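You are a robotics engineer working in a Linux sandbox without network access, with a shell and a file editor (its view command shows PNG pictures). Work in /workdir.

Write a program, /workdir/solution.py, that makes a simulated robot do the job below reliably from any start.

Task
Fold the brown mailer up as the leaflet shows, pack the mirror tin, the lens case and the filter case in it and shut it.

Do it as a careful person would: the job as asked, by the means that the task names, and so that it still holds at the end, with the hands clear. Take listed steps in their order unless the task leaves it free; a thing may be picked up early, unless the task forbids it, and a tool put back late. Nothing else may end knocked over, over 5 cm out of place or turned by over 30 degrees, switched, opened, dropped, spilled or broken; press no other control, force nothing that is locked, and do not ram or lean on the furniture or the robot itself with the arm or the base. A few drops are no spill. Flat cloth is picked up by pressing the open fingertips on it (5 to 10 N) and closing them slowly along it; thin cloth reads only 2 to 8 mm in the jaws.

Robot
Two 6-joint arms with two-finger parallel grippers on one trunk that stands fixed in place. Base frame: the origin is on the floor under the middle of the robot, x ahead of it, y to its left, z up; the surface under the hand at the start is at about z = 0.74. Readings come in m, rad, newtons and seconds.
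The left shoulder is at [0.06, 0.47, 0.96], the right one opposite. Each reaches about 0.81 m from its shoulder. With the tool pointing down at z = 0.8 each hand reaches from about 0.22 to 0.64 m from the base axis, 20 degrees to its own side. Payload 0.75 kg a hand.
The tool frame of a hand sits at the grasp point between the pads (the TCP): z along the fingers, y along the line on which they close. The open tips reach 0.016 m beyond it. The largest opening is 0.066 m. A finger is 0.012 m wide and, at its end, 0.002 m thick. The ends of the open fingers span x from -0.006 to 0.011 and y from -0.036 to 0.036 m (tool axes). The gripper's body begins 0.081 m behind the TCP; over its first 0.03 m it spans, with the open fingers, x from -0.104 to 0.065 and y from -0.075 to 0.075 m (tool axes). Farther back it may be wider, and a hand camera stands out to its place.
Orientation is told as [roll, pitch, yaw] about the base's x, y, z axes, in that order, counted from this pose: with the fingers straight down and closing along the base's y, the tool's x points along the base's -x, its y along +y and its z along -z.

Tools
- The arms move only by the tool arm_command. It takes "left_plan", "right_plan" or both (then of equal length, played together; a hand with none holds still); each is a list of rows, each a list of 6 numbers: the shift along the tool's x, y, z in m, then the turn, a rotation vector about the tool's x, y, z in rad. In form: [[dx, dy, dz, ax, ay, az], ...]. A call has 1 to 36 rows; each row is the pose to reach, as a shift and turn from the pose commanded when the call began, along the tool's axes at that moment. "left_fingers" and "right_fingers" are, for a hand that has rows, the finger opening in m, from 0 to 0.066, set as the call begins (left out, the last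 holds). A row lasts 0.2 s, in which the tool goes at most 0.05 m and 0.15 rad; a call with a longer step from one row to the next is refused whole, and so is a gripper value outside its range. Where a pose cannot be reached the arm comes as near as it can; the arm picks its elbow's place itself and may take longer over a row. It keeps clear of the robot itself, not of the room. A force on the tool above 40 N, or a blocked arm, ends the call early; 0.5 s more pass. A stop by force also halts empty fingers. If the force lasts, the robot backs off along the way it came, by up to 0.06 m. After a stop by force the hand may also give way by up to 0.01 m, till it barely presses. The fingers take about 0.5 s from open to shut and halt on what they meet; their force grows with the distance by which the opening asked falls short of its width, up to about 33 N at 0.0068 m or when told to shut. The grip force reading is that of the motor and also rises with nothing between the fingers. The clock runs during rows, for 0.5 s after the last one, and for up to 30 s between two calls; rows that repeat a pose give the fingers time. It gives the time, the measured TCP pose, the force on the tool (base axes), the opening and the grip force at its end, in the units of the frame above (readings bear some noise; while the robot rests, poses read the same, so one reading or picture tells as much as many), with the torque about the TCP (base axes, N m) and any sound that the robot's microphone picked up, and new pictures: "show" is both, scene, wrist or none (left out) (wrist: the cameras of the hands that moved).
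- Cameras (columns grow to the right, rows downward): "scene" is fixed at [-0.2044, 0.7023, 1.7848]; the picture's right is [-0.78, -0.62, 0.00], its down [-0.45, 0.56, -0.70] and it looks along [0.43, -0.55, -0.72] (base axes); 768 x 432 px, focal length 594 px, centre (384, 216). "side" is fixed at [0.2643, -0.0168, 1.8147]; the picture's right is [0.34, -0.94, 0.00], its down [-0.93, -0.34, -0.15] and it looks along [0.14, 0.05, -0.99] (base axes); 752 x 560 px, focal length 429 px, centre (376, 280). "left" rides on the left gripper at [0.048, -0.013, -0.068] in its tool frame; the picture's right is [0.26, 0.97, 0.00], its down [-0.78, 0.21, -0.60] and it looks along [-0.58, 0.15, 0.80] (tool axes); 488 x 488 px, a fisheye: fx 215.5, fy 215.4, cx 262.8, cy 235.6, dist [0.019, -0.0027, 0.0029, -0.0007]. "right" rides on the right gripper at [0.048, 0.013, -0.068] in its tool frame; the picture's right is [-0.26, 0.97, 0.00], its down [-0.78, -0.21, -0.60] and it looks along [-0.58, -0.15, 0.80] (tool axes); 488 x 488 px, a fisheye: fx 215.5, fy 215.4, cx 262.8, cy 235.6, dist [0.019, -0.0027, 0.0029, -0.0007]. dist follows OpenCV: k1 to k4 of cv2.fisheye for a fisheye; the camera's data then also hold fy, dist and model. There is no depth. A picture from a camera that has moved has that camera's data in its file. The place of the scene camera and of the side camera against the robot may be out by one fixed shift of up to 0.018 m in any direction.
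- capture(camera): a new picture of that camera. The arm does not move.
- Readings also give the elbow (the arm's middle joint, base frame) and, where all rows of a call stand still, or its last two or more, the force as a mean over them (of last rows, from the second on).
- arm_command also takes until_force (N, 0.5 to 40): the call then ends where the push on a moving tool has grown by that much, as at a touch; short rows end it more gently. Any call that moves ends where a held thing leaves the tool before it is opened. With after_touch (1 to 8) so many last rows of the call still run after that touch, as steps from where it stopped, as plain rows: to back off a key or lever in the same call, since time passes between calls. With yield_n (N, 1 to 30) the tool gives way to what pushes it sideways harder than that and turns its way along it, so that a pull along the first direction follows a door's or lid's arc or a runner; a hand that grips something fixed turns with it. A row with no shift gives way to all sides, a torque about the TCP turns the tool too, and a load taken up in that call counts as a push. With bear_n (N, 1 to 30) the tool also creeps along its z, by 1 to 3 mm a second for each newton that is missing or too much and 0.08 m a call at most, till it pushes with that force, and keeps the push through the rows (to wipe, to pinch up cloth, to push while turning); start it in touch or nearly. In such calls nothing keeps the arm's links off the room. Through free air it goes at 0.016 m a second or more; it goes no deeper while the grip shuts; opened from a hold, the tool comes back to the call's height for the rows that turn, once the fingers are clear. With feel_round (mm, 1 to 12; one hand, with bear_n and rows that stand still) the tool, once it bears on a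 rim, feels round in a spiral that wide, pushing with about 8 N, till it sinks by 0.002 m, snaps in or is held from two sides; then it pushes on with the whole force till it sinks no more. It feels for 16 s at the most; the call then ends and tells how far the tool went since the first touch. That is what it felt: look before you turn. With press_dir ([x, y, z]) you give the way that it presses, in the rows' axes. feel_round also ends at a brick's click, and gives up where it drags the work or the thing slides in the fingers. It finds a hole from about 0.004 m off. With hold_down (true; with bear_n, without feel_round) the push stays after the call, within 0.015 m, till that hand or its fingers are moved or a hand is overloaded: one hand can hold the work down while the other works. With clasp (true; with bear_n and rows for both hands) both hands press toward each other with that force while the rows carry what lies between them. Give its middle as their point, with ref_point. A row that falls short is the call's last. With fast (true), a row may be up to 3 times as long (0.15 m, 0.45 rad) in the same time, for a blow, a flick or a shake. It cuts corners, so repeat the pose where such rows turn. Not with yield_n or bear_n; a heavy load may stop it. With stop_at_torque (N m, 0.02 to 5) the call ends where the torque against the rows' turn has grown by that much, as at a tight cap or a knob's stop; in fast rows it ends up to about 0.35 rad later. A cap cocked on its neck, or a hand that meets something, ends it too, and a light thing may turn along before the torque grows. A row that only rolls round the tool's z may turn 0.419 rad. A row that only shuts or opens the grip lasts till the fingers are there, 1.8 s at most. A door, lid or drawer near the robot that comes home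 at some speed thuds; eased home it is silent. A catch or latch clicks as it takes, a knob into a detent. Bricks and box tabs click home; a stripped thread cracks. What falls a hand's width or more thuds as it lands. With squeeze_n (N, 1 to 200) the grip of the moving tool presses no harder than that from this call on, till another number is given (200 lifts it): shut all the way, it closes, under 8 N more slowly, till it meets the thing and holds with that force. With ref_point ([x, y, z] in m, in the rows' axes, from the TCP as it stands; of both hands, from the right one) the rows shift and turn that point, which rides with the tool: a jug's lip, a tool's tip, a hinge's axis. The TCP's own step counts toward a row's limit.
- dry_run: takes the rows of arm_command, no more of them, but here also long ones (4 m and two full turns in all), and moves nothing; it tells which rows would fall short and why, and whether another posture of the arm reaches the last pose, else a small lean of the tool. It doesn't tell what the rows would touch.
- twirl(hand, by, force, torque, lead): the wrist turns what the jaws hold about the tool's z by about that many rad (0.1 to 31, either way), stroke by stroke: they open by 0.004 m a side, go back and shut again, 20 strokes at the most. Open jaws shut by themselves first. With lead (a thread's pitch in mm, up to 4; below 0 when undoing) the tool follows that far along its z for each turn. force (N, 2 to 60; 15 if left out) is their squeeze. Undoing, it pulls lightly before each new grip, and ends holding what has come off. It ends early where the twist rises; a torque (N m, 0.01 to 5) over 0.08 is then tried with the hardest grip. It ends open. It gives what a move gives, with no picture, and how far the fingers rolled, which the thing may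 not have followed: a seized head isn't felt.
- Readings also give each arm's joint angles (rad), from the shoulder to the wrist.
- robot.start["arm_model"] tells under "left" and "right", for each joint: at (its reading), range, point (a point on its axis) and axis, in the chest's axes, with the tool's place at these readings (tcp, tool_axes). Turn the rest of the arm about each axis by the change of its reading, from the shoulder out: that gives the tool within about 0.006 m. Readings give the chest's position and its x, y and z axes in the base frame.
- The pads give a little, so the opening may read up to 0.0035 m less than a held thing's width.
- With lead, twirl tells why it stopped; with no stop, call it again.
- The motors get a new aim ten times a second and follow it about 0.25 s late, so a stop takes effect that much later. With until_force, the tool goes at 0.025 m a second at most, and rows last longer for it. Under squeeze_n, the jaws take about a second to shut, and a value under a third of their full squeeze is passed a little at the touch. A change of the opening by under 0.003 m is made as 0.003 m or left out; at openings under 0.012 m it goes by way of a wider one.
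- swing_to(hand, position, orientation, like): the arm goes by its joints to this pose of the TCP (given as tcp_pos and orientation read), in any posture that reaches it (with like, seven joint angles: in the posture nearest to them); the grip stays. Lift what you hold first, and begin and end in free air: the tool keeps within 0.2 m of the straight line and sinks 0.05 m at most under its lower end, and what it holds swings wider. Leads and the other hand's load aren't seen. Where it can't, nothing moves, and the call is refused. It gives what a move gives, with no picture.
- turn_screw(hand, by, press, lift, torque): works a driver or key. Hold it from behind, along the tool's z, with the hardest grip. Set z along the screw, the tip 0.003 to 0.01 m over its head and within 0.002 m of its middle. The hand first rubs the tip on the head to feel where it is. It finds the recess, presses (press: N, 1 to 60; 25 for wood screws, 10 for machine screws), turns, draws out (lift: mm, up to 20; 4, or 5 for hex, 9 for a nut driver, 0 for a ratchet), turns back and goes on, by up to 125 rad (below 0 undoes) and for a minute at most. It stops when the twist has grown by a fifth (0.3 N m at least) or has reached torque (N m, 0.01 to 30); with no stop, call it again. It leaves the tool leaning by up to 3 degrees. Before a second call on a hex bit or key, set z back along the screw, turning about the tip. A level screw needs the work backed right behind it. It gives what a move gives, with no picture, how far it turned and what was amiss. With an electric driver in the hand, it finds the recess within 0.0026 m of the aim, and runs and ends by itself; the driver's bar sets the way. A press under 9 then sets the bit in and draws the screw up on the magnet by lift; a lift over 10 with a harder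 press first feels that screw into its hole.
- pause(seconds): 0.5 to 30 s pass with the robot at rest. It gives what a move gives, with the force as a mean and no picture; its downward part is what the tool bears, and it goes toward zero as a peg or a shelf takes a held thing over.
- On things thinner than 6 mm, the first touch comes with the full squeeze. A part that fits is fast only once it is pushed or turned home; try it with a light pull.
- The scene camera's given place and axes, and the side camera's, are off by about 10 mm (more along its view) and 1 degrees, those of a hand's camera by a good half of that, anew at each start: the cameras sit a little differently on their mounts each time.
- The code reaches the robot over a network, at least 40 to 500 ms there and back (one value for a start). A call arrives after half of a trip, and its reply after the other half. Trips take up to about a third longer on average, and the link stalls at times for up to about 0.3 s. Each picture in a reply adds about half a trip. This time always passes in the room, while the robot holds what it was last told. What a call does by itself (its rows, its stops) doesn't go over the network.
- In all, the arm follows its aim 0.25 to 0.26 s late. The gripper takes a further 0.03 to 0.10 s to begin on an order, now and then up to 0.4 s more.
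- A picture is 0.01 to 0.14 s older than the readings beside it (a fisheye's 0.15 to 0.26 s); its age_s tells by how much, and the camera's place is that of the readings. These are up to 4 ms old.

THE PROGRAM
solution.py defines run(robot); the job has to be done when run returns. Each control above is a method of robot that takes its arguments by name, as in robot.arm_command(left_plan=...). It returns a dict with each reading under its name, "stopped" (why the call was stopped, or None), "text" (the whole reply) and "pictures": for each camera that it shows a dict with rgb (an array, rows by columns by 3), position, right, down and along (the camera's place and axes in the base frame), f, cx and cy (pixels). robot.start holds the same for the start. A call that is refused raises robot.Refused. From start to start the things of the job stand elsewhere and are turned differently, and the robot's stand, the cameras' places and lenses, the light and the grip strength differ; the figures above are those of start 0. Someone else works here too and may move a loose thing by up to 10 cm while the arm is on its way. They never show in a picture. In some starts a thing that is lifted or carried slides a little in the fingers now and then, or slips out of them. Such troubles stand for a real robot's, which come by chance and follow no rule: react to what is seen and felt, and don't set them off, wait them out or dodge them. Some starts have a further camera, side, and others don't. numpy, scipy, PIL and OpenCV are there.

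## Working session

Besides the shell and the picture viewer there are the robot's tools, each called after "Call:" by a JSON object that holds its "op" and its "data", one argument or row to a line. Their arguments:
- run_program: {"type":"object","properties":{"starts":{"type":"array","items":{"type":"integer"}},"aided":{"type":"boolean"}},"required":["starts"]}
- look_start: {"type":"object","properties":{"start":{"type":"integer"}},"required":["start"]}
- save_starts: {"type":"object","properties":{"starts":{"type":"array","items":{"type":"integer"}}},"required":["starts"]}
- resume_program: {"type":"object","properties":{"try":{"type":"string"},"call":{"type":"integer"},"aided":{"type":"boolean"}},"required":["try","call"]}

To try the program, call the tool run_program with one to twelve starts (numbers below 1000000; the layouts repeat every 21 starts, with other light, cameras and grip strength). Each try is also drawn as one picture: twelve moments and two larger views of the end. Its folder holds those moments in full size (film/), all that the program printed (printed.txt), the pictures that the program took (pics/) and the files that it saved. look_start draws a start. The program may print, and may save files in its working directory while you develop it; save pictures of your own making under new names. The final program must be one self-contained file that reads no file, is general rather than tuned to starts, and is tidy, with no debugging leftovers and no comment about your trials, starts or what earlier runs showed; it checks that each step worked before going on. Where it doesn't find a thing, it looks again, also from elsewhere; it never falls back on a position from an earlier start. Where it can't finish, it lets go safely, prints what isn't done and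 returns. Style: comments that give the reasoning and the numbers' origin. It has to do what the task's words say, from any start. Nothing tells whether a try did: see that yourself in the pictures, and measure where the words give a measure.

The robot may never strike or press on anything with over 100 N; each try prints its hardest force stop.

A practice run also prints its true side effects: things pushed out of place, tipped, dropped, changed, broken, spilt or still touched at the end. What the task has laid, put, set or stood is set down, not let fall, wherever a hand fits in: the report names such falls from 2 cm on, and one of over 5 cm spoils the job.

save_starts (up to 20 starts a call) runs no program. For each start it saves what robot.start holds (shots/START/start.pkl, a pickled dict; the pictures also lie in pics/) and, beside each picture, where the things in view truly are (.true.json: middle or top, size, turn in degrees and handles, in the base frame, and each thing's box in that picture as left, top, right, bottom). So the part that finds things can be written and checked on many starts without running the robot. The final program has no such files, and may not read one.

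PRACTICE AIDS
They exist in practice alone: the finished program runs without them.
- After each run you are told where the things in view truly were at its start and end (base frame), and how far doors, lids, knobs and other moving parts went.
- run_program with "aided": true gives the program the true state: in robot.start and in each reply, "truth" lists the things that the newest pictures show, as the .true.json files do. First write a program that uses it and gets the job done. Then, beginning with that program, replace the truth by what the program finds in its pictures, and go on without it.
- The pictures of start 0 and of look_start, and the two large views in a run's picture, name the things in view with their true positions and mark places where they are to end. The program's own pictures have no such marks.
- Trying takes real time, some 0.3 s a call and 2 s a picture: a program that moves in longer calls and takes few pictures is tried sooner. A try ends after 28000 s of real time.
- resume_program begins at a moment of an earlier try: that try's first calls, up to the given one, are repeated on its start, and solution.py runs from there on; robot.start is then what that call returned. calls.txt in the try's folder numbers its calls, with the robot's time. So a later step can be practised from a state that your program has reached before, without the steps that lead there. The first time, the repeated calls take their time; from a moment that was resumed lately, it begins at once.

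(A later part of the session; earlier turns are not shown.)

```bash
cd /workdir && cat src/e_fit.py src/f_move.py
```

```text
DARK = -.95         # the black fingers and arms are darker than this against the table
WARM = .165         # halfway between the table in the card's glow and the brightest card


def find_edges(view, pixels, normals, reach, contrast):
    """The best edge along each normal, as its pixel and its strength. contrast rates the maps inside and outside."""
    steps = np.arange(-reach - 1.5, reach + 1.51, .5)
    profile = sample(view.maps, pixels[:, None] + steps[:, None] * normals[:, None])
    steps = steps[3:-3]
    strength = contrast(profile[:, :-6], profile[:, 6:]) * np.exp(-.5 * (steps / (1.5 * reach)) ** 2)
    k, i = np.clip(strength.argmax(1), 1, len(steps) - 2), np.arange(len(pixels))
    before, best, after = strength[i, k - 1], strength[i, k], strength[i, k + 1]
    offset = steps[k] + .5 * np.clip(.5 * (before - after) / (before - 2 * best + after - 1e-9), -1, 1)
    return pixels + offset[:, None] * normals, best


def image_normals(view, pose, points, along, out):
    pixels = view.project(points, pose)
    tangent = view.project(points + .1 * along, pose) - pixels
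    normals = unit(tangent[:, ::-1] * [1, -1] + 1e-12)
    return pixels, normals * np.sign(((view.project(points + .1 * out, pose) - pixels) * normals).sum(1))[:, None]


def track(match, spread, reaches):
    """Fits changes of known spread to edges that are searched anew over ever shorter reaches (px).

    match(x, reach) returns the function that gives the distances to the edges found. Gives the changes, their
    information matrix and the last distances.
    """
    x, steps = np.zeros(len(spread)), np.diag(spread) / 1000
    for reach in reaches:
        distances, scale = match(x, reach), max(.6, reach / 4)
        for _ in range(3):
            r = distances(x)
            J = np.column_stack([distances(x + step) - r for step in steps]) / np.diag(steps)
            weights = .25 / (scale ** 2 + r ** 2)       # neighbouring points err alike, so four count as one
            information = J.T @ (J * weights[:, None]) + np.diag(spread ** -2.)
            x = x - np.linalg.solve(information, J.T @ (weights * r) + x / spread ** 2)
    return x, information, distances(x)


def rim_points(frames, which):
    return np.einsum('nij,nj->ni', frames[0][RIM_PANEL[which]], RIM_POINT[which]) + frames[1][RIM_PANEL[which]]


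def outline(view, pose, frames):
    """The rim points at which the mailer ends against the background: their numbers, pixels and outward normals."""
    R, points = frames[0][RIM_PANEL], rim_points(frames, slice(None))
    rays = points - pose[0]
    out, face = np.einsum('nij,nj->ni', R, RIM_OUT), R[:, :, 2] * np.sign(RIM_POINT[:, 2:])
    which = np.flatnonzero((rays * out).sum(1) * (rays * face).sum(1) < 0)
    along = np.einsum('nij,nj->ni', R[which], RIM_ALONG[which])
    rays, aside = unit(rays[which]), unit(np.cross(rays[which], along))
    aside *= np.sign((aside * (out + face)[which]).sum(1))[:, None]
    free = np.ones(len(which), bool)
    for gap in (.02, .003):         # rad: about 4 px and 1 px
        free[free] = np.isinf(cast(frames, pose[0], (rays + gap * aside)[free]))
    return which[free], *image_normals(view, pose, points[which[free]], along[free], aside[free])


def card_contrast(inside, outside):
    lit = (outside[..., 2] > DARK) & (inside[..., 2] > DARK - .4) & (inside[..., 0] > WARM / 2)
    return np.where(lit, inside[..., 0] - outside[..., 0], 0)


def fit_mailer(views, state, loose, slop, reaches):
    """Fits the entries of the state named in loose (name: spread) and each camera's pose (slop: mm, degrees).

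    Gives the state, the cameras' poses and the share of the outline that lies on edges.
    """
    def unpack(x):
        poses = [(view.pose[0] + c[:3], rot(c[3:]) @ view.pose[1])
                 for view, c in zip(views, x[len(loose):].reshape(-1, 6))]
        return dict(state, **{name: state[name] + change for name, change in zip(loose, x)}), poses

    def match(x, reach):
        now, poses = unpack(x)
        frames, found = placed(now), []
        seen.clear()
        for view, pose in zip(views, poses):
            which, pixels, normals = outline(view, pose, frames)
            edges, strength = find_edges(view, pixels, normals, reach, card_contrast)
            good = strength > .1
            found.append((which[good], edges[good], normals[good]))
            seen.append(np.sum(sample(view.maps, (pixels + 2 * normals)[None])[..., 2] > DARK))

        def distances(x):
            now, poses = unpack(x)
            frames = placed(now)
            return np.concatenate([((view.project(rim_points(frames, which), pose) - edges) * normals).sum(1)
                                   for view, pose, (which, edges, normals) in zip(views, poses, found)])
        return distances

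    seen = []
    spread = A([*loose.values()] + ([slop[0]] * 3 + [np.radians(slop[1])] * 3) * len(views), float)
    x, _, distances = track(match, spread, reaches)
    return *unpack(x), np.sum(abs(distances) < 1.2) / max(sum(seen), 60)


def follow_mailer(views, before, changes, far=False):
    """The mailer after a step that was to make these changes, and the share of its outline that lies on edges.

    First its silhouette is moved till it covers the most card, then its outline is fitted. far searches the table.
    """
    expected, loose = dict(before, **changes), {'front', 'back', 'lid', 'tuck'} | set(changes) & set(HINGES)
    cards = []
    for view in views:
        warm, _, light = np.moveaxis(view.maps, -1, 0)
        # What is dark and not warm may be a finger in front of the card, so it counts for nothing.
        cards.append(np.clip((warm - WARM) / .05, -1. * (light > DARK + .35), 1) * (light > 2 * DARK))

    def merit(state):
        """In pixels. A crease leaves its expected angle only for more than the model's faults could gain."""
        doubt = sum(min(abs(state[name] - expected[name]), 40) * 3 if name in loose else 200 * (state[name] != expected[name])
                    for name in HINGES)
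        return sum(card[footprint(state, view.project, card.shape) > 0].sum() for view, card in zip(views, cards)) - doubt

    def moved(state, **shifts):
        return dict(state, **{name: state[name] + shift for name, shift in shifts.items()})

    def climb(state, steps, names):
        best = merit(state)
        for step in steps:
            last = None
            while best != last:
                last = best
                for name, sign in product(names, (1, -1)):
                    trial = moved(state, **{name: sign * step / (2 if name == 'yaw' else 1)})
                    best, state = max((best, state), (merit(trial), trial), key=lambda pair: pair[0])
        return state

    def settle(state):
        for name in HINGES:
            state = max([state] + [dict(state, **{name: angle}) for angle in range(-20, 101, 12)], key=merit)
        free = [name for name in HINGES if name in loose or state[name] != expected[name]]
        state = climb(state, (6, 2), [*PLACE, *free])
        state, _, share = fit_mailer(views, state, dict({name: 5 if name in free else 1 for name in HINGES},
                                                        x=6, y=6, yaw=3), (1.5, .4), (8, 5, 3, 3))
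        return state, share

    guesses = [expected, before]
    if far:
        shifts = product(range(-120, 121, 40), range(-160, 161, 40), range(-60, 61, 20))
        guesses = sorted((moved(guess, x=x, y=y, yaw=yaw) for (x, y, yaw), guess in product(shifts, guesses)), key=merit)[-8:]
    guesses = sorted((climb(guess, (24, 10, 4), PLACE) for guess in guesses), key=merit)
    return max(map(settle, guesses[-3 if far else -1:]), key=lambda found: found[1])


def finger_edges(opening):
    """Points on the fingers' straight edges (tool axes), the edges' directions, and the way out of the finger."""
    points, along, out = [], [], []
    for side in (-1, 1):
        # The tip's end, the pad's far edge and the back's near edge, with y counted from the pad's tip.
        for a, b, stops in (((8.5, -.2, 16), (-1.2, -.2, 16), np.linspace(.25, .75, 6)),
                            ((-1.2, -.2, 16), (-17.2, 4.1, -30), np.linspace(.06, 1, 14)),
                            ((15.9, 17, -20), (8.5, 1.8, 16), np.linspace(.2, .92, 12))):
            a, b = ((A(end) + [0, opening / 2, 0]) * [1, side, 1] for end in (a, b))
            for u in stops:
                points.append(a + (b - a) * u)
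                along.append(unit(b - a))
                out.append(side)
    return A(points), A(along), A(out)


def fit_mount(views):
    """Where the camera truly sits on its hand, from the fingers' outlines: the change and its information matrix."""
    points, along, side = finger_edges(OPEN)

    def match(x, reach):
        found = []
        for view in views:
            pixels = view.project(points, view.mount(x))
            tangent = view.project(points + .1 * along, view.mount(x)) - pixels
            normals = unit(tangent[:, ::-1] * [-1, 1]) * side[:, None]
            edges, strength = find_edges(view, pixels, normals, reach, lambda inside, outside: np.where(
                inside[..., 2] < DARK / 2, np.exp(outside[..., 2]) - np.exp(inside[..., 2]), 0))
            found.append((edges, normals * (strength > .2)[:, None] / np.sqrt(len(views))))
        return lambda x: np.concatenate([((view.project(points, view.mount(x)) - edges) * normals).sum(1)
                                         for view, (edges, normals) in zip(views, found)])

    return track(match, A([5.] * 3 + [.007] * 3), (35, 30, 20, 12, 8, 5, 3, 3))[:2]


def calibrate(arms, mounts, sightings, places):
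    """Finds the joints' offsets, the cameras' mounts and the blank's places that explain all sightings together.

    A sighting is (view, number of the blank's place, the camera's pose in the blank's frame). Gives the places and
    each sighting's miss in mm.
    """
    def misses(x):
        out = []
        for view, number, (p_seen, R_seen) in sightings:
            own, (px, py, yaw) = x[12 * HANDS.index(view.arm.hand):][:12], x[24 + 3 * number:][:3]
            p, R = view.seat(own[:6], own[6:])
            R_blank = R @ R_seen.T
            out.append(np.r_[p - R_blank @ p_seen - [px, py, TABLE], rot_vector(R_blank @ rot_z(-yaw)) * 250])
        return A(out)

    def residuals(x):
        # The offsets' spread is the told 2 to 6 degrees of the hand, most of which lies in the light wrist.
        priors = [np.r_[own[:6] / A([.015, .015, .015, .04, .04, .04]),
                        np.linalg.cholesky(mounts[hand][1]).T @ (own[6:] - mounts[hand][0])]
                  for hand, own in zip(HANDS, x[:24].reshape(2, 12))]
        return np.concatenate([misses(x).ravel(), *priors, (x[24:] - np.ravel(places)) / 100])

    start = np.concatenate([np.r_[arms[hand].offsets, arms[hand].mount] for hand in HANDS] + [np.ravel(places)])
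    x = least_squares(residuals, start, x_scale='jac', loss='soft_l1', f_scale=2).x
    for hand, own in zip(HANDS, x[:24].reshape(2, 12)):
        arms[hand].offsets, arms[hand].mount = own[:6], own[6:]
    return x[24:].reshape(-1, 3), np.linalg.norm(misses(x), axis=1)


class Plan:
    """The table from above, put together from views."""
    X, Y = (60, 820), (-620, 720)

    def __init__(self, views, step, height):
        self.step, self.points = step, grid(self.X, self.Y, step, TABLE + height)
        self.layers = A([sample(view.maps, view.project(self.points)) for view in views])
        # The view that spends most pixels on a cell counts by far the most. Those by a finger are of no sure colour.
        rays = A([view.pose[0] - self.points for view in views])
        self.weights = (1e5 * rays[..., 2] / np.linalg.norm(rays, axis=-1) ** 3) ** 2 * A(
            [cv2.erode((layer[..., 2] > DARK).astype(np.uint8), np.ones((3, 3))) for layer in self.layers])

    def mean(self, feature):
        """A feature of the colours, over the views that see each cell; 0 where none does."""
        return ((feature(*np.moveaxis(self.layers, -1, 0)) * self.weights).sum(0)
                / (self.weights.sum(0) + 1e-12)).astype(np.float32)

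    def cell(self, points):
        """Column and row."""
        return (points[..., 1::-1] - [self.Y[0], self.X[0]]) / self.step

    def best(self, scores):
        """The best of {turn: map of scores}, as x, y, turn, score."""
        turn = max(scores, key=lambda turn: scores[turn].max())
        i = np.unravel_index(scores[turn].argmax(), scores[turn].shape)
        return *self.points[i][:2], turn, scores[turn][i]


def find_blank(views):
    """The flat blank at any place and turn, or None."""
    plan = Plan(views, 5, CARD)
    card = plan.mean(lambda warm, rosy, light: np.clip((warm - WARM) / .05, -1, 1))
    scores = {}
    for yaw in range(-180, 180, 4):
        shape = footprint(flat_mailer(0, 0, yaw), lambda p: p[..., 1::-1] / plan.step + 56, (113, 113))
        scores[yaw] = cv2.filter2D(card, -1, shape / shape.sum(), borderType=cv2.BORDER_CONSTANT)
    x, y, yaw, score = plan.best(scores)
    return flat_mailer(x, y, yaw) if score > .45 else None


# Length, width, whether round, the height at which its colour shows, and that colour as a number from 0 to 1.
# The cases are coloured all over; the tin's bright side mirrors the table, so only its grey top stands out.
THINGS = {
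    'lens case': (46, 46, False, 8, lambda warm, rosy, light: np.clip((-warm - .35) / .4, 0, 1)),
    'filter case': (58, 40, False, 8, lambda warm, rosy, light: np.clip((rosy - .3) / .3, 0, 1)),
    'mirror tin': (50, 50, True, 16, lambda warm, rosy, light: np.clip(-warm / .14, 0, 1) * (abs(rosy) < .25))}
THING_HEIGHT = 16.


def find_thing(name, views, near=None, within=150.):
    """x, y and the direction of the thing's length, or None."""
    length, width, disc, height, colour = THINGS[name]
    plan = Plan(views, 2, height)
    own, foreign = plan.mean(colour), 1 - plan.mean(lambda *c: 1 - colour(*c))
    cases = plan.mean(lambda *c: THINGS['lens case'][4](*c) + THINGS['filter case'][4](*c))
    # Its colour has to end at its edge. A case has a white label, and the tin is not to be taken for that.
    u, v = np.moveaxis(grid((-50, 51), (-50, 51), plan.step, 0)[..., :2], -1, 0)
    away = np.linalg.norm(plan.points[..., :2] - near[:2], axis=2) > within if near is not None else (
        (plan.points[..., 0] < 190) | (plan.points[..., 0] > 680) | (plan.points[..., 1] < -520))
    scores = {}
    for turn in [0] if disc else range(0, 90 if length == width else 180, 3):
        c, s = cs(turn)
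        edge = np.hypot(u, v) - length / 2 if disc else np.maximum(abs(u * c + v * s) - length / 2,
                                                                   abs(v * c - u * s) - width / 2)
        body = np.clip(.5 - edge / 2, 0, 1) * (edge > (-99 if disc else -7))
        ring, label = np.clip(.5 + edge / 2, 0, 1) * (edge < 12), 1. * (edge < (0 if disc else -14))
        scores[turn] = (cv2.filter2D(own, -1, body / body.sum()) - cv2.filter2D(foreign, -1, ring / ring.sum())
                        - cv2.filter2D(cases, -1, label / label.sum()) * (4 if disc else .5)) * ~away
    x, y, turn, score = plan.best(scores)
    find_thing.score = score
    return A([x, y, turn]) if score > .25 else None
# ------------------------------------------------------------------------------------------------ dragging, carrying

def spot(x, y, yaw=-90.):
    """A place on the table; at a yaw of -90 the lid points away from the robot."""
    return dict(x=x, y=y, yaw=yaw)


STAND = 180.        # the plate of the robot's stand ends here, a hand's height over the table
MIDDLE, SWEEP = A([0, 35]), 232.        # the flat blank's middle, and how far its corners lie from there
# The fingertips drag by small panels: a large one rubs on the table at its far corners, and the pad would slip first.
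HANDLES = both_halves([(30, -85), (113, -76), (185, 0), (125, 0), (113, 76), (104, 165), (40, 230)])


def on_table(place, point):
    return A([place['x'], place['y']]) + rot_z(place['yaw'])[:2, :2] @ point


def pivot(place):
    return on_table(place, MIDDLE)


def about(middle, yaw):
    return spot(*on_table(spot(*middle, yaw), -MIDDLE), wrap(yaw))


def drag(rig, mailer, goal, handles):
    """Each hand presses on a panel that lies flat, and together they slide and turn the mailer to the goal."""
    middles = np.linspace(pivot(mailer), pivot(goal), 7)
    yaws = mailer['yaw'] + np.linspace(0, wrap(goal['yaw'] - mailer['yaw']), 7)
    paths = [A([on_table(about(*place), handle) for place in zip(middles, yaws)]) for handle in handles]

    def stroke(hand, path, R):
        frames = [Side(rig, hand, spot(*p)) for p in path]
        # The card's friction on the table, about 0.45, would else lift a hand that pulls toward its shoulder.
        way = np.c_[np.gradient(path, axis=0), np.zeros(len(path))]
        pushes = 8 * (.45 * way / (np.linalg.norm(way, axis=1, keepdims=True) + 1) - UP)
        first, last = ([frame.tip([0, 0, z], R) for z in (70, 16, 5)] for frame in (frames[0], frames[-1]))
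        pressed = [(*frame.tip([0, 0, 5], R)[:2], push) for frame, push in zip(frames, pushes)]
        return first + [(*first[-1][:2], -8 * UP)] * 2 + pressed + pressed[-1:] + last[::-1]

    plans = {}
    for hand in HANDS:
        def fault(path):
            """Best is a panel far out on the hand's own side that stays clear of the table's near edge."""
            return (MIRROR[hand] * (path - middles)[:, 1]).max() + 3 * max(0, 285 - path[:, 0].min())

        options = (stroke(hand, path, aim(azimuth, slope)) for path in sorted(paths, key=fault)[:len(paths) // 4 + 1]
                   for slope in (56, 72, 46) for azimuth in (0, 15, -60))
        plans[hand] = next((plan for plan in options if feasible(hand, plan)), None)
        if plans[hand] is None:
            raise Trouble('the mailer lies out of reach')
    rig.move({hand: plans[hand][0] for hand in HANDS}, dict.fromkeys(HANDS, 0), travel=True)
    rig.move({hand: plans[hand][1:] for hand in HANDS}, step=15)


class Grip:
    """A way to hold a thing across its width: the wrist leans back along it, and the fingers sit behind its middle."""
    HEIGHT = 5.     # of the fingertips over the thing's foot

    def __init__(self, name, lean=0., behind=0.):
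        self.name, self.R, self.behind = name, rot_x(lean) @ aim(0, 90, -90), behind
        self.width = THINGS[name][1]

    def pose(self, side, x, y, z):
        """The waypoint that puts the middle of the thing's foot there, its length along y."""
        return side.tip([x, y - self.behind, z + self.HEIGHT], self.R)

    def frames(self, rig, hand, thing):
        """The frames on the thing in which this grip can be reached, the one that strains the wrist least first."""
        length, width, disc = THINGS[self.name][:3]
        frames = [Side(rig, hand, spot(*thing[:2], thing[2] - 90 + turn))
                  for turn in range(0, 360, 15 if disc else 90 if length == width else 180)]
        frames = [frame for frame in frames if feasible(hand, [self.pose(frame, 0, 0, z) for z in (0, 50, 110)])]

        def strain(frame):
            p, R, _ = self.pose(frame, 0, 0, 0)
            q, rail = inverse(hand, p, R), p[0] - 90 * R[0, 2] - 75 * abs(R[0, 1]) - 32 * abs(R[0, 0])
            return abs(q[3]) + abs(q[4] - 1.3) + .3 * abs(q[5]) + max(0, STAND + 15 - rail) / 5
        return sorted(frames, key=strain)

    def holds(self, side):
        """The pads give by up to 3.5 mm; a thing that is caught askew reads wider."""
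        return -5 < side.rig.opening(side.hand) - self.width < 3
```

```bash
cd /workdir && cat src/g_fold.py
```

```text
# ----------------------------------------------------------------------------------------------------------- folding
#
# A crease resists with about 1 N m for each metre, and springs back by about half: folded to 50 degrees it rests near
# 15, from 100 near 50, from 170 near 90. Held for ten seconds it rests some 10 degrees farther. So each panel is
# folded well past square. The pads do not slide on card, so a fingertip keeps to its panel's own arc.
# In each step F is the hand that folds and G the hand that holds the mailer down.

EAR_DONE = 70


@contextmanager
def holding_flat(G, x, y, R, force, fingers, height):
    """Bears on flat card meanwhile. The hand comes and goes a little from the front, past the upright lid."""
    over, near, on = G.tip([x, y - 16, height], R), G.tip([x, y, 16], R), G.tip([x, y, 5], R)
    G.go(over, fingers, travel=True)
    G.go([near, on, G.tip([x, y, 5], R, 0, -force * UP)], step=15)
    yield
    G.go([on, near, over], step=30)


def crease_by_edge(F, crease, y, reach, angle):
    """Raises a flap that lies flat by friction: the outer pad presses on its free edge and takes it along its arc.

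    A fingertip is too blunt to get under 3 mm card, but it does get under the flap as this leaves it.
    """
    R, out, foot = aim(0, 85, 90), A([1., 0, 0]), A([crease, y, 0.])

    def at(p, push=(0, 0, 0)):
        return F.tip(foot + p, R, -OPEN / 2, push)

    F.go(at(out * (reach + 9) + 90 * UP), OPEN, travel=True)
    F.go(at(out * (reach + 9) + 10 * UP), step=30)
    plan = [at(out * (reach + 9), -2.5 * UP)] * 2 + [at(out * reach, -2.5 * UP - 3 * out)]
    plan += [at(out * reach, -2.5 * UP - 8 * out)] * 2 + [at(out * reach, -8 * out)]
    for c, s in map(cs, np.arange(5, angle + 1, 5)):
        plan.append(at(out * (reach * c + CARD / 2 * s) + UP * reach * s, -8 * (out * c + UP * s)))
    F.go(plan, step=6, hold=8)
    F.go([at(out * (reach + 12) + 45 * UP), at(out * (reach + 25) + 80 * UP)])


def wall_point(side, x, angle, r, behind):
    """A point r from the crease of the front (side -1) or back wall (+1), so far behind its middle plane."""
    c, s = cs(angle)
    return A([x, side * (HALF_WIDTH + r * c + behind * s), CARD / 2 + r * s - behind * c])


def crease_wing(F, G, mailer):
    """A lid wing is the way in under the lid, by which the back wall is raised."""
    with holding_flat(G, 40, 172, aim(10, 62), 18, 0, 90):
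        crease_by_edge(F, WING_CREASE, 172, WING, 50)


# The back wall's angle, and for the finger under the lid: its x, its slope, the hand's turn about the crease and the
# wrist's rise. The hand flattens as it gets room, lags in its turn to spare the wrist, and rises to clear the table.
LIFT = A([(0, 94, 29, 0, 0), (7, 92, 28, 6, 0), (14, 86, 24, 11, 0), (22, 78, 18, 18, 0), (35, 72, 10, 28, 0),
          (70, 72, 6, 56, 0), (90, 72, 0, 75, 0), (110, 72, -8, 83, 5), (130, 72, -14, 86, 12), (155, 72, -24, 86, 21)])


def under_lid(F, angle, r, force=0.):
    x, slope, turn, lift = (np.interp(angle, LIFT[:, 0], LIFT[:, i]) for i in (1, 2, 3, 4))
    c, s = cs(angle)
    return F.tip(wall_point(1, x, angle, r, 0), rot_y(-lift) @ rot_x(turn) @ aim(0, slope, 90), -OPEN / 2,
                 force * A([0, -s, c]))


def lift_back(F, G, mailer):
    """While the pull is upward the base itself has to be held; the holder comes from the front to clear the lid."""
    with holding_flat(G, 35, 0, aim(-72, 50), 16, OPEN, 60):
        if mailer['back'] < 12:
            chisel = aim(0, 29, 90)
            F.go(F.tip([145, 170, 70], chisel, -OPEN / 2), OPEN, travel=True)
            F.go(F.tip([145, 170, 12], chisel, -OPEN / 2))
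            F.go([F.tip([x, y, z], chisel, -OPEN / 2) for x, y, z in ((140, 168, 2), (120, 168, 1), (94, 166, 2))], step=8)
        else:
            F.go([backed(under_lid(F, mailer['back'] - 8, 115), 70, up) for up in (40, 0)], OPEN, travel=True)
            F.go(under_lid(F, mailer['back'] - 8, 115))
        F.go([under_lid(F, angle, 115, 1.5) for angle in (7, 14, 22, 35, 50, 65, 80, 93) if angle > mailer['back']], step=10)
        F.go([under_lid(F, angle, 115) for angle in (80, 65, 50, 34)], step=15)
        F.go([backed(under_lid(F, 34, 115), 80), backed(under_lid(F, 34, 115), 90, 60)], step=30)


def fold_back(F, G, mailer):
    """The lid now comes down over the base, so the holder stands aside, on the side wall's crease."""
    start, r = min(mailer['back'], 85), 100
    with holding_flat(G, 147, 10, aim(0, 55), 24, OPEN, 55):
        F.go([backed(under_lid(F, start - 12, r), 90, up) for up in (50, 0)], OPEN, travel=True)
        F.go(under_lid(F, start - 12, r))
        # Past about 150 degrees the ears bear on the side walls and stop it.
        F.go([under_lid(F, angle, r, 2) for angle in (50, 65, 80, 95, 110, 122, 134, 144, 152) if angle > start], step=12)
        F.rig.call('pause', seconds=15)
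        F.go([under_lid(F, angle, r) for angle in (135, 120, 105, 90, 75, 68)], step=15)
        F.go(backed(under_lid(F, 68, r), 95))


def crease_front(F, G, mailer):
    """One fingertip stands on the base by the crease, the other grips the front wall's edge, and the hand tips over."""
    def stand(z, tilt, force=0., inside=4., half=OPEN / 2):
        return F.tip([22, inside - HALF_WIDTH, z], rot_x(tilt) @ aim(0, 90), -half, -force * UP)

    F.go(stand(100, 2.4), OPEN, travel=True)
    F.go(stand(12, 2.4), step=30)
    F.go([stand(3, 2.4), stand(3, 2.4, 16)], step=5, hold=1)
    F.go(stand(3, 2.4, 16), WALL - 4, hold=5, squeeze_n=15)
    half = F.rig.opening(F.hand) / 2
    F.go(stand(3, -32, 16, 4 - OPEN / 2 + half, half), turn=3.5, hold=6)
    F.go(stand(3, -10, 10, 4 - OPEN / 2 + half, half), turn=6)
    F.go([stand(3, -10), stand(3, -10), stand(70, -10)], OPEN, squeeze_n=200)


def behind_front(F, x, opening, angle, force=0., out=0.):
    """Up to 85 degrees the front pad carries the wall's edge; from there its tip pushes on the wall's face."""
    c, s = cs(angle)
    R = rot_x(np.interp(angle, (30, 80, 100, 170), (15, 12, 12, 25))) @ aim(0, 78)
    under = np.interp(angle, (12, 45), (10, 8))
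    if angle <= 85:
        p = A([x, -HALF_WIDTH - WALL * c - CARD / 2 * s - out + under * .22, WALL * s - under])
    else:
        p = wall_point(-1, x, angle, 48, CARD / 2) + [0, -out, 1.3]
    push = np.interp(angle, (12, 40), (0, 1)) * A([0, s, c]) + np.interp(angle, (45, 80), (1.7, 0)) * A([0, c, -s])
    return F.tip(p, R, opening / 2, force * push)


def lift_front(F, G, mailer):
    at, start = partial(behind_front, F, 35, OPEN), max(12, mailer['front'] - 3)
    with holding_flat(G, 60, -15, aim(0, 58), 22, 0, 110):
        F.go(backed(at(start, out=9), 0, 70), OPEN, travel=True)
        F.go(at(start, out=9), step=15)
        F.go([at(angle, 3) for angle in (start, start, 20, 28, 36, 45, 55, 65, 75, 85, 97) if angle >= start], step=8)
        F.go([at(85), at(65), at(45, out=8), backed(at(45, out=8), 0, 50)], step=15)


def fold_front(F, G, mailer):
    """The wall now comes down over the base, so the holder stands aside, and the push is as near it as can be."""
    at, start = partial(behind_front, F, -30, 24), min(mailer['front'], 85)
    with holding_flat(G, 149, 0, aim(0, 52), 27, OPEN, 100):
        F.go([F.tip([60, -75, 110], aim(0, 70)), backed(at(start, out=8), 0, 40)], 24, travel=True)
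        F.go(at(start, out=8))
        F.go([at(angle, 3) for angle in (38, 50, 62, 74, 85, 95, 105, 115, 130, 142, 155, 165) if angle > start], step=8)
        F.rig.call('pause', seconds=15)
        F.go([at(angle) for angle in (150, 135, 120, 100)] + [at(100, out=16), backed(at(100, out=20), 0, 60)], step=12)


def swing_flap(F, at, pinch, start):
    """Folds an ear or a wing: one finger takes it round, then both pinch it flat on its panel.

    at(angle, opening, force) is the waypoint with the leading fingertip on the flap, pinch the one about the panel.
    From 110 degrees on the other finger backs the panel, which the flap would else push out of square.
    """
    F.go(backed(at(start - 14, 54), 60, 20), 54, travel=True)
    F.go(at(start - 14, 54))
    F.go([at(angle, 54, 1.5) for angle in (10, 30, 50, 70, 90, 108) if angle > start], step=10)
    for angle, opening in ((115, 35), (135, 28), (152, 20)):
        F.go(at(angle, opening, 1.5), opening, step=5)
    F.go(pinch, 2, step=7, hold=12, squeeze_n=15)
    F.go([pinch, pinch, at(130, 54), at(110, 54), at(90, 54), backed(at(80, 54), 60)], 54, step=12, squeeze_n=200)


def finger_gap(angle):
    """From a flap's middle plane to the fingertip: at first the pad's length meets the flap's edge, then the tip."""
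    return np.interp(angle, (-30, 25, 60, 130, 170), (14, 5, 2, 1.5, 1.5))


def fold_ear(F, side, wall, start):
    # The hand lies flat under the lid's wing for the back ear; for the front ear its wrist needs it steeper.
    height, R = (35, aim(0, 26)) if side > 0 else (23, aim(5, 46))
    foot = A([0, side * HALF_WIDTH, CARD / 2])

    def at(angle, opening, force=0.):
        c, s = cs(angle)
        gap = finger_gap(angle) + (side < 0) * np.interp(angle, (0, 40, 90, 150), (1, 4, 1, 0))
        lean = rot_x(side * (np.interp(angle, (60, 110), (wall, 85)) - 90))
        return F.tip(foot + lean @ [EAR_CREASE + 33 * c + gap * s, side * (gap * c - 33 * s), height],
                     lean @ R if side > 0 else R, side * opening / 2, force * A([-s, -side * c, 0]))

    swing_flap(F, at, F.tip(foot + [63, -side * CARD / 2, height], R), start)


def fold_ears(F, G, mailer):
    # An ear jams on the side wall if its own wall leans in past square. The holder prevents that: the back of its
    # half open finger stops the front wall, the end of its rail stops the lid.
    with holding_flat(G, 22, -13, aim(0, 58), 16, 30, 110):
        for side, wall in ((-1, 'front'), (1, 'back')):
            angle = mailer[f'{F.hand} {wall} ear']
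            if angle < EAR_DONE:
                fold_ear(F, side, np.clip(mailer[wall], 70, 86), angle)


@contextmanager
def holding_front(G, x, wall, force):
    """Pinches the front wall, sets it square and bears down on it meanwhile."""
    def at(z, y=-HALF_WIDTH, force=0.):
        return G.tip([x + (z - 42) * .3, y, z], aim(0, 60), 0, -force * UP)

    y, aside = wall_point(-1, 0, wall, 42, 0)[1], G.tip([170, -80, 110], aim(0, 60))
    G.go([aside, at(76, -80)], 30, travel=True)
    G.go([at(70, y), at(42, y)])
    G.go(at(42), 0, hold=4, squeeze_n=200)
    G.go(at(42, force=force), hold=1)
    yield
    G.go(at(42), hold=1)
    G.go(at(42), 30, hold=2)
    G.go([at(72), at(76, -80), aside], step=30)


@contextmanager
def holding_ear(G, wall):
    """Pinches the back ear, or the finished side wall round it, and bears down, which pulls the back wall square."""
    def at(wall, force=0.):
        lean = rot_x(wall - 90)
        return G.tip(A([EAR_CREASE, HALF_WIDTH, CARD / 2]) + lean @ [0, -32, 20], lean @ rot_x(30) @ aim(0, 90, -90), 0,
                     -force * UP)

    aside = G.tip([170, -30, 115], rot_x(20) @ aim(0, 80, -90))
    G.go([aside, backed(at(wall), 70)], 30, travel=True)
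    G.go(at(wall))
    G.go(at(wall), 0, hold=4, squeeze_n=200)
    G.go(at(91, 12), step=4, turn=3.5, hold=1)
    yield
    G.go(at(90), hold=1)
    G.go(at(90), 30, hold=2)
    G.go([backed(at(90), 70), aside], step=30)


def lid_point(x, lid, s, inside=0.):
    """A point s along the lid from its crease and so far off its inner face; lid is 0 upright and 90 shut."""
    c, n = cs(lid)
    return A([x, HALF_WIDTH - s * n - inside * c, CARD / 2 + WALL + s * c - inside * n])


def lean_lid(F, G, mailer):
    """Bends the lid and one wing back a little. A wing that leans in is caught by the side wall as that comes up."""
    def at(lid, azimuth, inside=CARD / 2, x=64):
        return F.tip(lid_point(x, lid, 55, inside), rot_x(min(lid, 0) / 2) @ aim(azimuth, 18), -OPEN / 2)

    lid = mailer['lid']
    clear = 12 + WING * cs(np.clip(mailer[F.hand + ' wing'], 0, 60))[1]
    with holding_ear(G, mailer['back']):
        F.go(at(lid, 0, clear, 165), OPEN, travel=True)
        F.go(at(lid, 0, clear))
        F.go([at(lid, 15), at(lid / 2 - 14, 15), at(-28, 15)], step=8, hold=5)
        F.go([at(-8, 5, 14), at(-8, 0, 25, 165)], step=15)


def crease_side(F, G, mailer):
    with holding_front(G, 50, mailer['front'], 16):
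        crease_by_edge(F, HALF_LENGTH + OUTER + TOP, -25, INNER, 55)


def on_inner(F, outer, top, inner, r, slope, opening=0., force=0., down=0.):
    """The leading fingertip on the inner wall, r from its crease, for these angles of the side's three creases."""
    total = outer + top + inner
    x, z = (A([HALF_LENGTH, CARD / 2]) + OUTER * A(cs(outer)) + TOP * A(cs(outer + top)) + r * A(cs(total))
            + np.interp(total, (13, 75, 130, 170), (7, 3.7, 3.7, 1.5)) * A(cs(total - 90)))
    c, s = cs(total + 90)
    tilt = np.interp(outer + top, (0, 60, 80, 95), (0, 12, 12, 25))     # to the front, to clear the upright lid
    return F.tip([x, -12, z], rot_x(tilt) @ aim(0, slope, 90), opening / 2, force * A([c, 0, s]) - down * UP)


def lift_side(F, G, mailer):
    """A fingertip far out under the inner wall lifts the whole side, which then rests half way up."""
    at, R = partial(on_inner, F), aim(0, 50, 90)
    with holding_front(G, 50, mailer['front'], 16):
        F.go(F.tip([223, -15, 75], R), 0, travel=True)
        F.go([F.tip([223, -15, 10], R), F.tip([223, -15, 2.5], R)])
        F.go([F.tip([209, -15, 2.5], R), F.tip([204, -15, 14], R, 0, [-2, 0, 1]), at(0, 7, 38, 45, 50, 0, 2)], step=6)
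        F.go([at(outer, 7, inner, 45, slope, 0, 2) for outer, inner, slope in (
            (8, 36, 50), (16, 32, 50), (26, 28, 50), (36, 26, 50), (47, 25, 55), (58, 25, 62), (70, 25, 72),
            (82, 25, 76), (92, 25, 78))], step=12)
        F.go([at(outer, 3, 15, 45, slope) for outer, slope in ((75, 68), (55, 52), (30, 42))]
             + [backed(at(30, 3, 15, 45, 42), 40, 40)], step=25)


def roll_side(F, G, mailer):
    """Stands the outer wall up, rolls the inner wall over the ears and clicks its tab into the base."""
    outer, top, inner = (mailer[f'{F.hand} {strip}'] for strip in ('outer', 'top', 'inner'))
    R = rot_x(23) @ aim(0, 90, 90)

    def at(outer, least_top, least_inner, *arguments):
        return on_inner(F, outer, max(top - 4, least_top), max(inner - 4, least_inner), *arguments)

    # The ear of a back wall that leans out stands too high for the top strip to fold over it.
    with holding_ear(G, mailer['back']):
        first = at(min(outer - 10, 45), 3, 15, 17, 40, 40)
        F.go(backed(first, 50, 30), 40, travel=True)
        F.go(first)
        # The push is close to the narrow top strip, so that this is folded too and not only the inner wall.
        F.go([at(angle, 5, 20, 17, slope, 40, 1.5) for angle, slope in ((45, 43), (60, 53), (75, 68), (91, 80))], step=8)
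        F.go([at(91, *angles, 18, slope, 40, 2, 2) for *angles, slope in ((35, 28, 85), (60, 34, 88), (85, 42, 90))], step=5)
        # With the other finger behind the outer wall, the hand wipes the inner wall down and pinches it at its foot.
        for z, opening in ((36, 36), (24, 34), (13, 32)):
            F.go(F.tip([83 + (36 - z) / 23, -8, z], R), opening, step=5)
        F.go(F.tip([90, -8, 12], R), 0, step=2, hold=5, squeeze_n=14)

    def rolled(angle, force=0.):
        return F.tip(A([93., -8, 53]) + rot_y(-angle) @ [-3, 0, -4], rot_y(-angle) @ R, 0, -force * UP)

    # The tab now stands over its slot. Gripped at the top and rolled inward, the inner wall sinks till it clicks.
    F.go(F.tip([87, -8, 13], R), 20, hold=2, squeeze_n=200)
    F.go(F.tip([88, -8, 49], R), step=8, hold=1)
    F.go(rolled(0), 0, hold=8, squeeze_n=17)
    clicks = F.rig.clicks
    for angle in (8, 14, 20, 26, 32):
        F.go(rolled(angle, 6), turn=2.3, hold=1)
        if F.rig.clicks > clicks:
            break
    # A wall that has not caught springs open, and would wedge between half open fingers.
    F.go(rolled(angle), OPEN, hold=3, squeeze_n=200)
    F.go([rolled(10), F.tip([90, -25, 105], R), F.tip([170, -25, 115], R)])


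def tuck_point(x, lid, tuck, r, inside=0.):
    c, n = cs(lid + tuck)
    return lid_point(x, lid, LID) + [0, -r * n - inside * c, r * c - inside * n]


def fold_wing(F, G, mailer):
    lid = mailer['lid'] + mailer['back'] - 90
    R = rot_x(lid) @ aim(0, 15)

    def at(angle, opening, force=0.):
        (c, s), gap = cs(angle), finger_gap(angle)
        return F.tip(lid_point(WING_CREASE + 33 * c + gap * s, lid, 48, 33 * s - gap * c), R, opening / 2,
                     force * A([-s, -c, 0]))

    with holding_front(G, -35, mailer['front'], 18):        # across the middle, near the push, or the mailer would spin
        swing_flap(F, at, F.tip(lid_point(55, lid, 48, CARD / 2), R), mailer[F.hand + ' wing'] - 6)


def press_side(G):
    """Bears on a side wall's top strip from outside, low, which leaves the lid its way."""
    def at(x, z, force=0.):
        return G.tip([x, -12, z], aim(3, 24), 0, -force * UP)

    G.go(at(140, 100), 0, travel=True)
    G.go([at(88.5, 74), at(88.5, 65.5), at(88.5, 65.5, 20)], step=12, hold=1)


def leave_side(G):
    G.go([G.tip(p, aim(3, 24)) for p in ([88.5, -12, 66], [96, -12, 78], [170, -20, 100])])


def fold_tuck(F, G, mailer):
    """A push would only tip the lid, whose crease is as soft. So the flap is gripped from the side and twisted."""
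    lid, start = mailer['lid'] + mailer['back'] - 90, mailer['tuck']

    def at(angle, x=62):
        return F.tip(tuck_point(x, lid, angle, 35), rot_x(lid + angle) @ aim(0, 12, 180))

    press_side(G)
    F.go(at(start, 160), 40, travel=True)
    F.go(at(start))
    F.go(at(start), 0, hold=4, squeeze_n=200)
    F.go([at(angle) for angle in np.linspace(start, 108, 11)], hold=10)
    F.go([at(angle) for angle in (90, 75, 62, 54)])
    F.go(at(54), 24, hold=2)
    F.go(at(54, 160))
    leave_side(G)


def shut_lid(F, G, mailer):
    """The front finger brings the lid down by its flap and curls that in; the rear finger then presses the lid home."""
    def on_flap(lid, tuck, force=0., drag=0., gap=3.):
        c, n = cs(lid + tuck)
        R = rot_x(np.interp(lid + tuck, (130, 182), (0, 22))) @ aim(0, 66)
        return F.tip(tuck_point(-20, lid, tuck, 32, -gap), R, 23, force * A([0, -c, -n]) + drag * A([0, -n, c]))

    def on_lid(lid, force=0.):
        R = rot_x(np.interp(lid, (66, 80), (22, 0))) @ aim(0, 66)
        return F.tip(lid_point(-20, lid, 62, -3), R, -30, -force * UP)

    lid, tuck = mailer['lid'] + mailer['back'] - 90, mailer['tuck']
    press_side(G)
    F.go([F.tip([170, 10, 215], aim(0, 66)), on_flap(lid, tuck - 39, gap=12)], 46, travel=True)
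    # The flap's tip reaches the front wall's top with the lid at 60 degrees; from 105 degrees on it passes inside.
    path = [(0, 68, 1.5, 0), (3, 84, 3, 0), (14, 88, 3, .5), (25, 90, 3, .5), (35, 92, 3, .8), (45, 95, 3.5, .8),
            (47, 108, 4.5, 1), (49, 121, 5, 2), (55, 121, 5, 2), (60, 121, 5, 2), (67, 118, 4.5, 2)]
    F.go([on_flap(lid, tuck)] + [on_flap(max(point[0], lid), *point[1:]) for point in path if point[1] > tuck], step=8)
    F.go(on_lid(69, 3), 60, hold=2)
    leave_side(G)
    F.go([on_lid(*point) for point in ((75, 4), (82, 4), (88, 5), (90, 8))], step=6, hold=8)
    F.go([on_lid(90), F.tip([25, -40, 130], aim(0, 66))])
```

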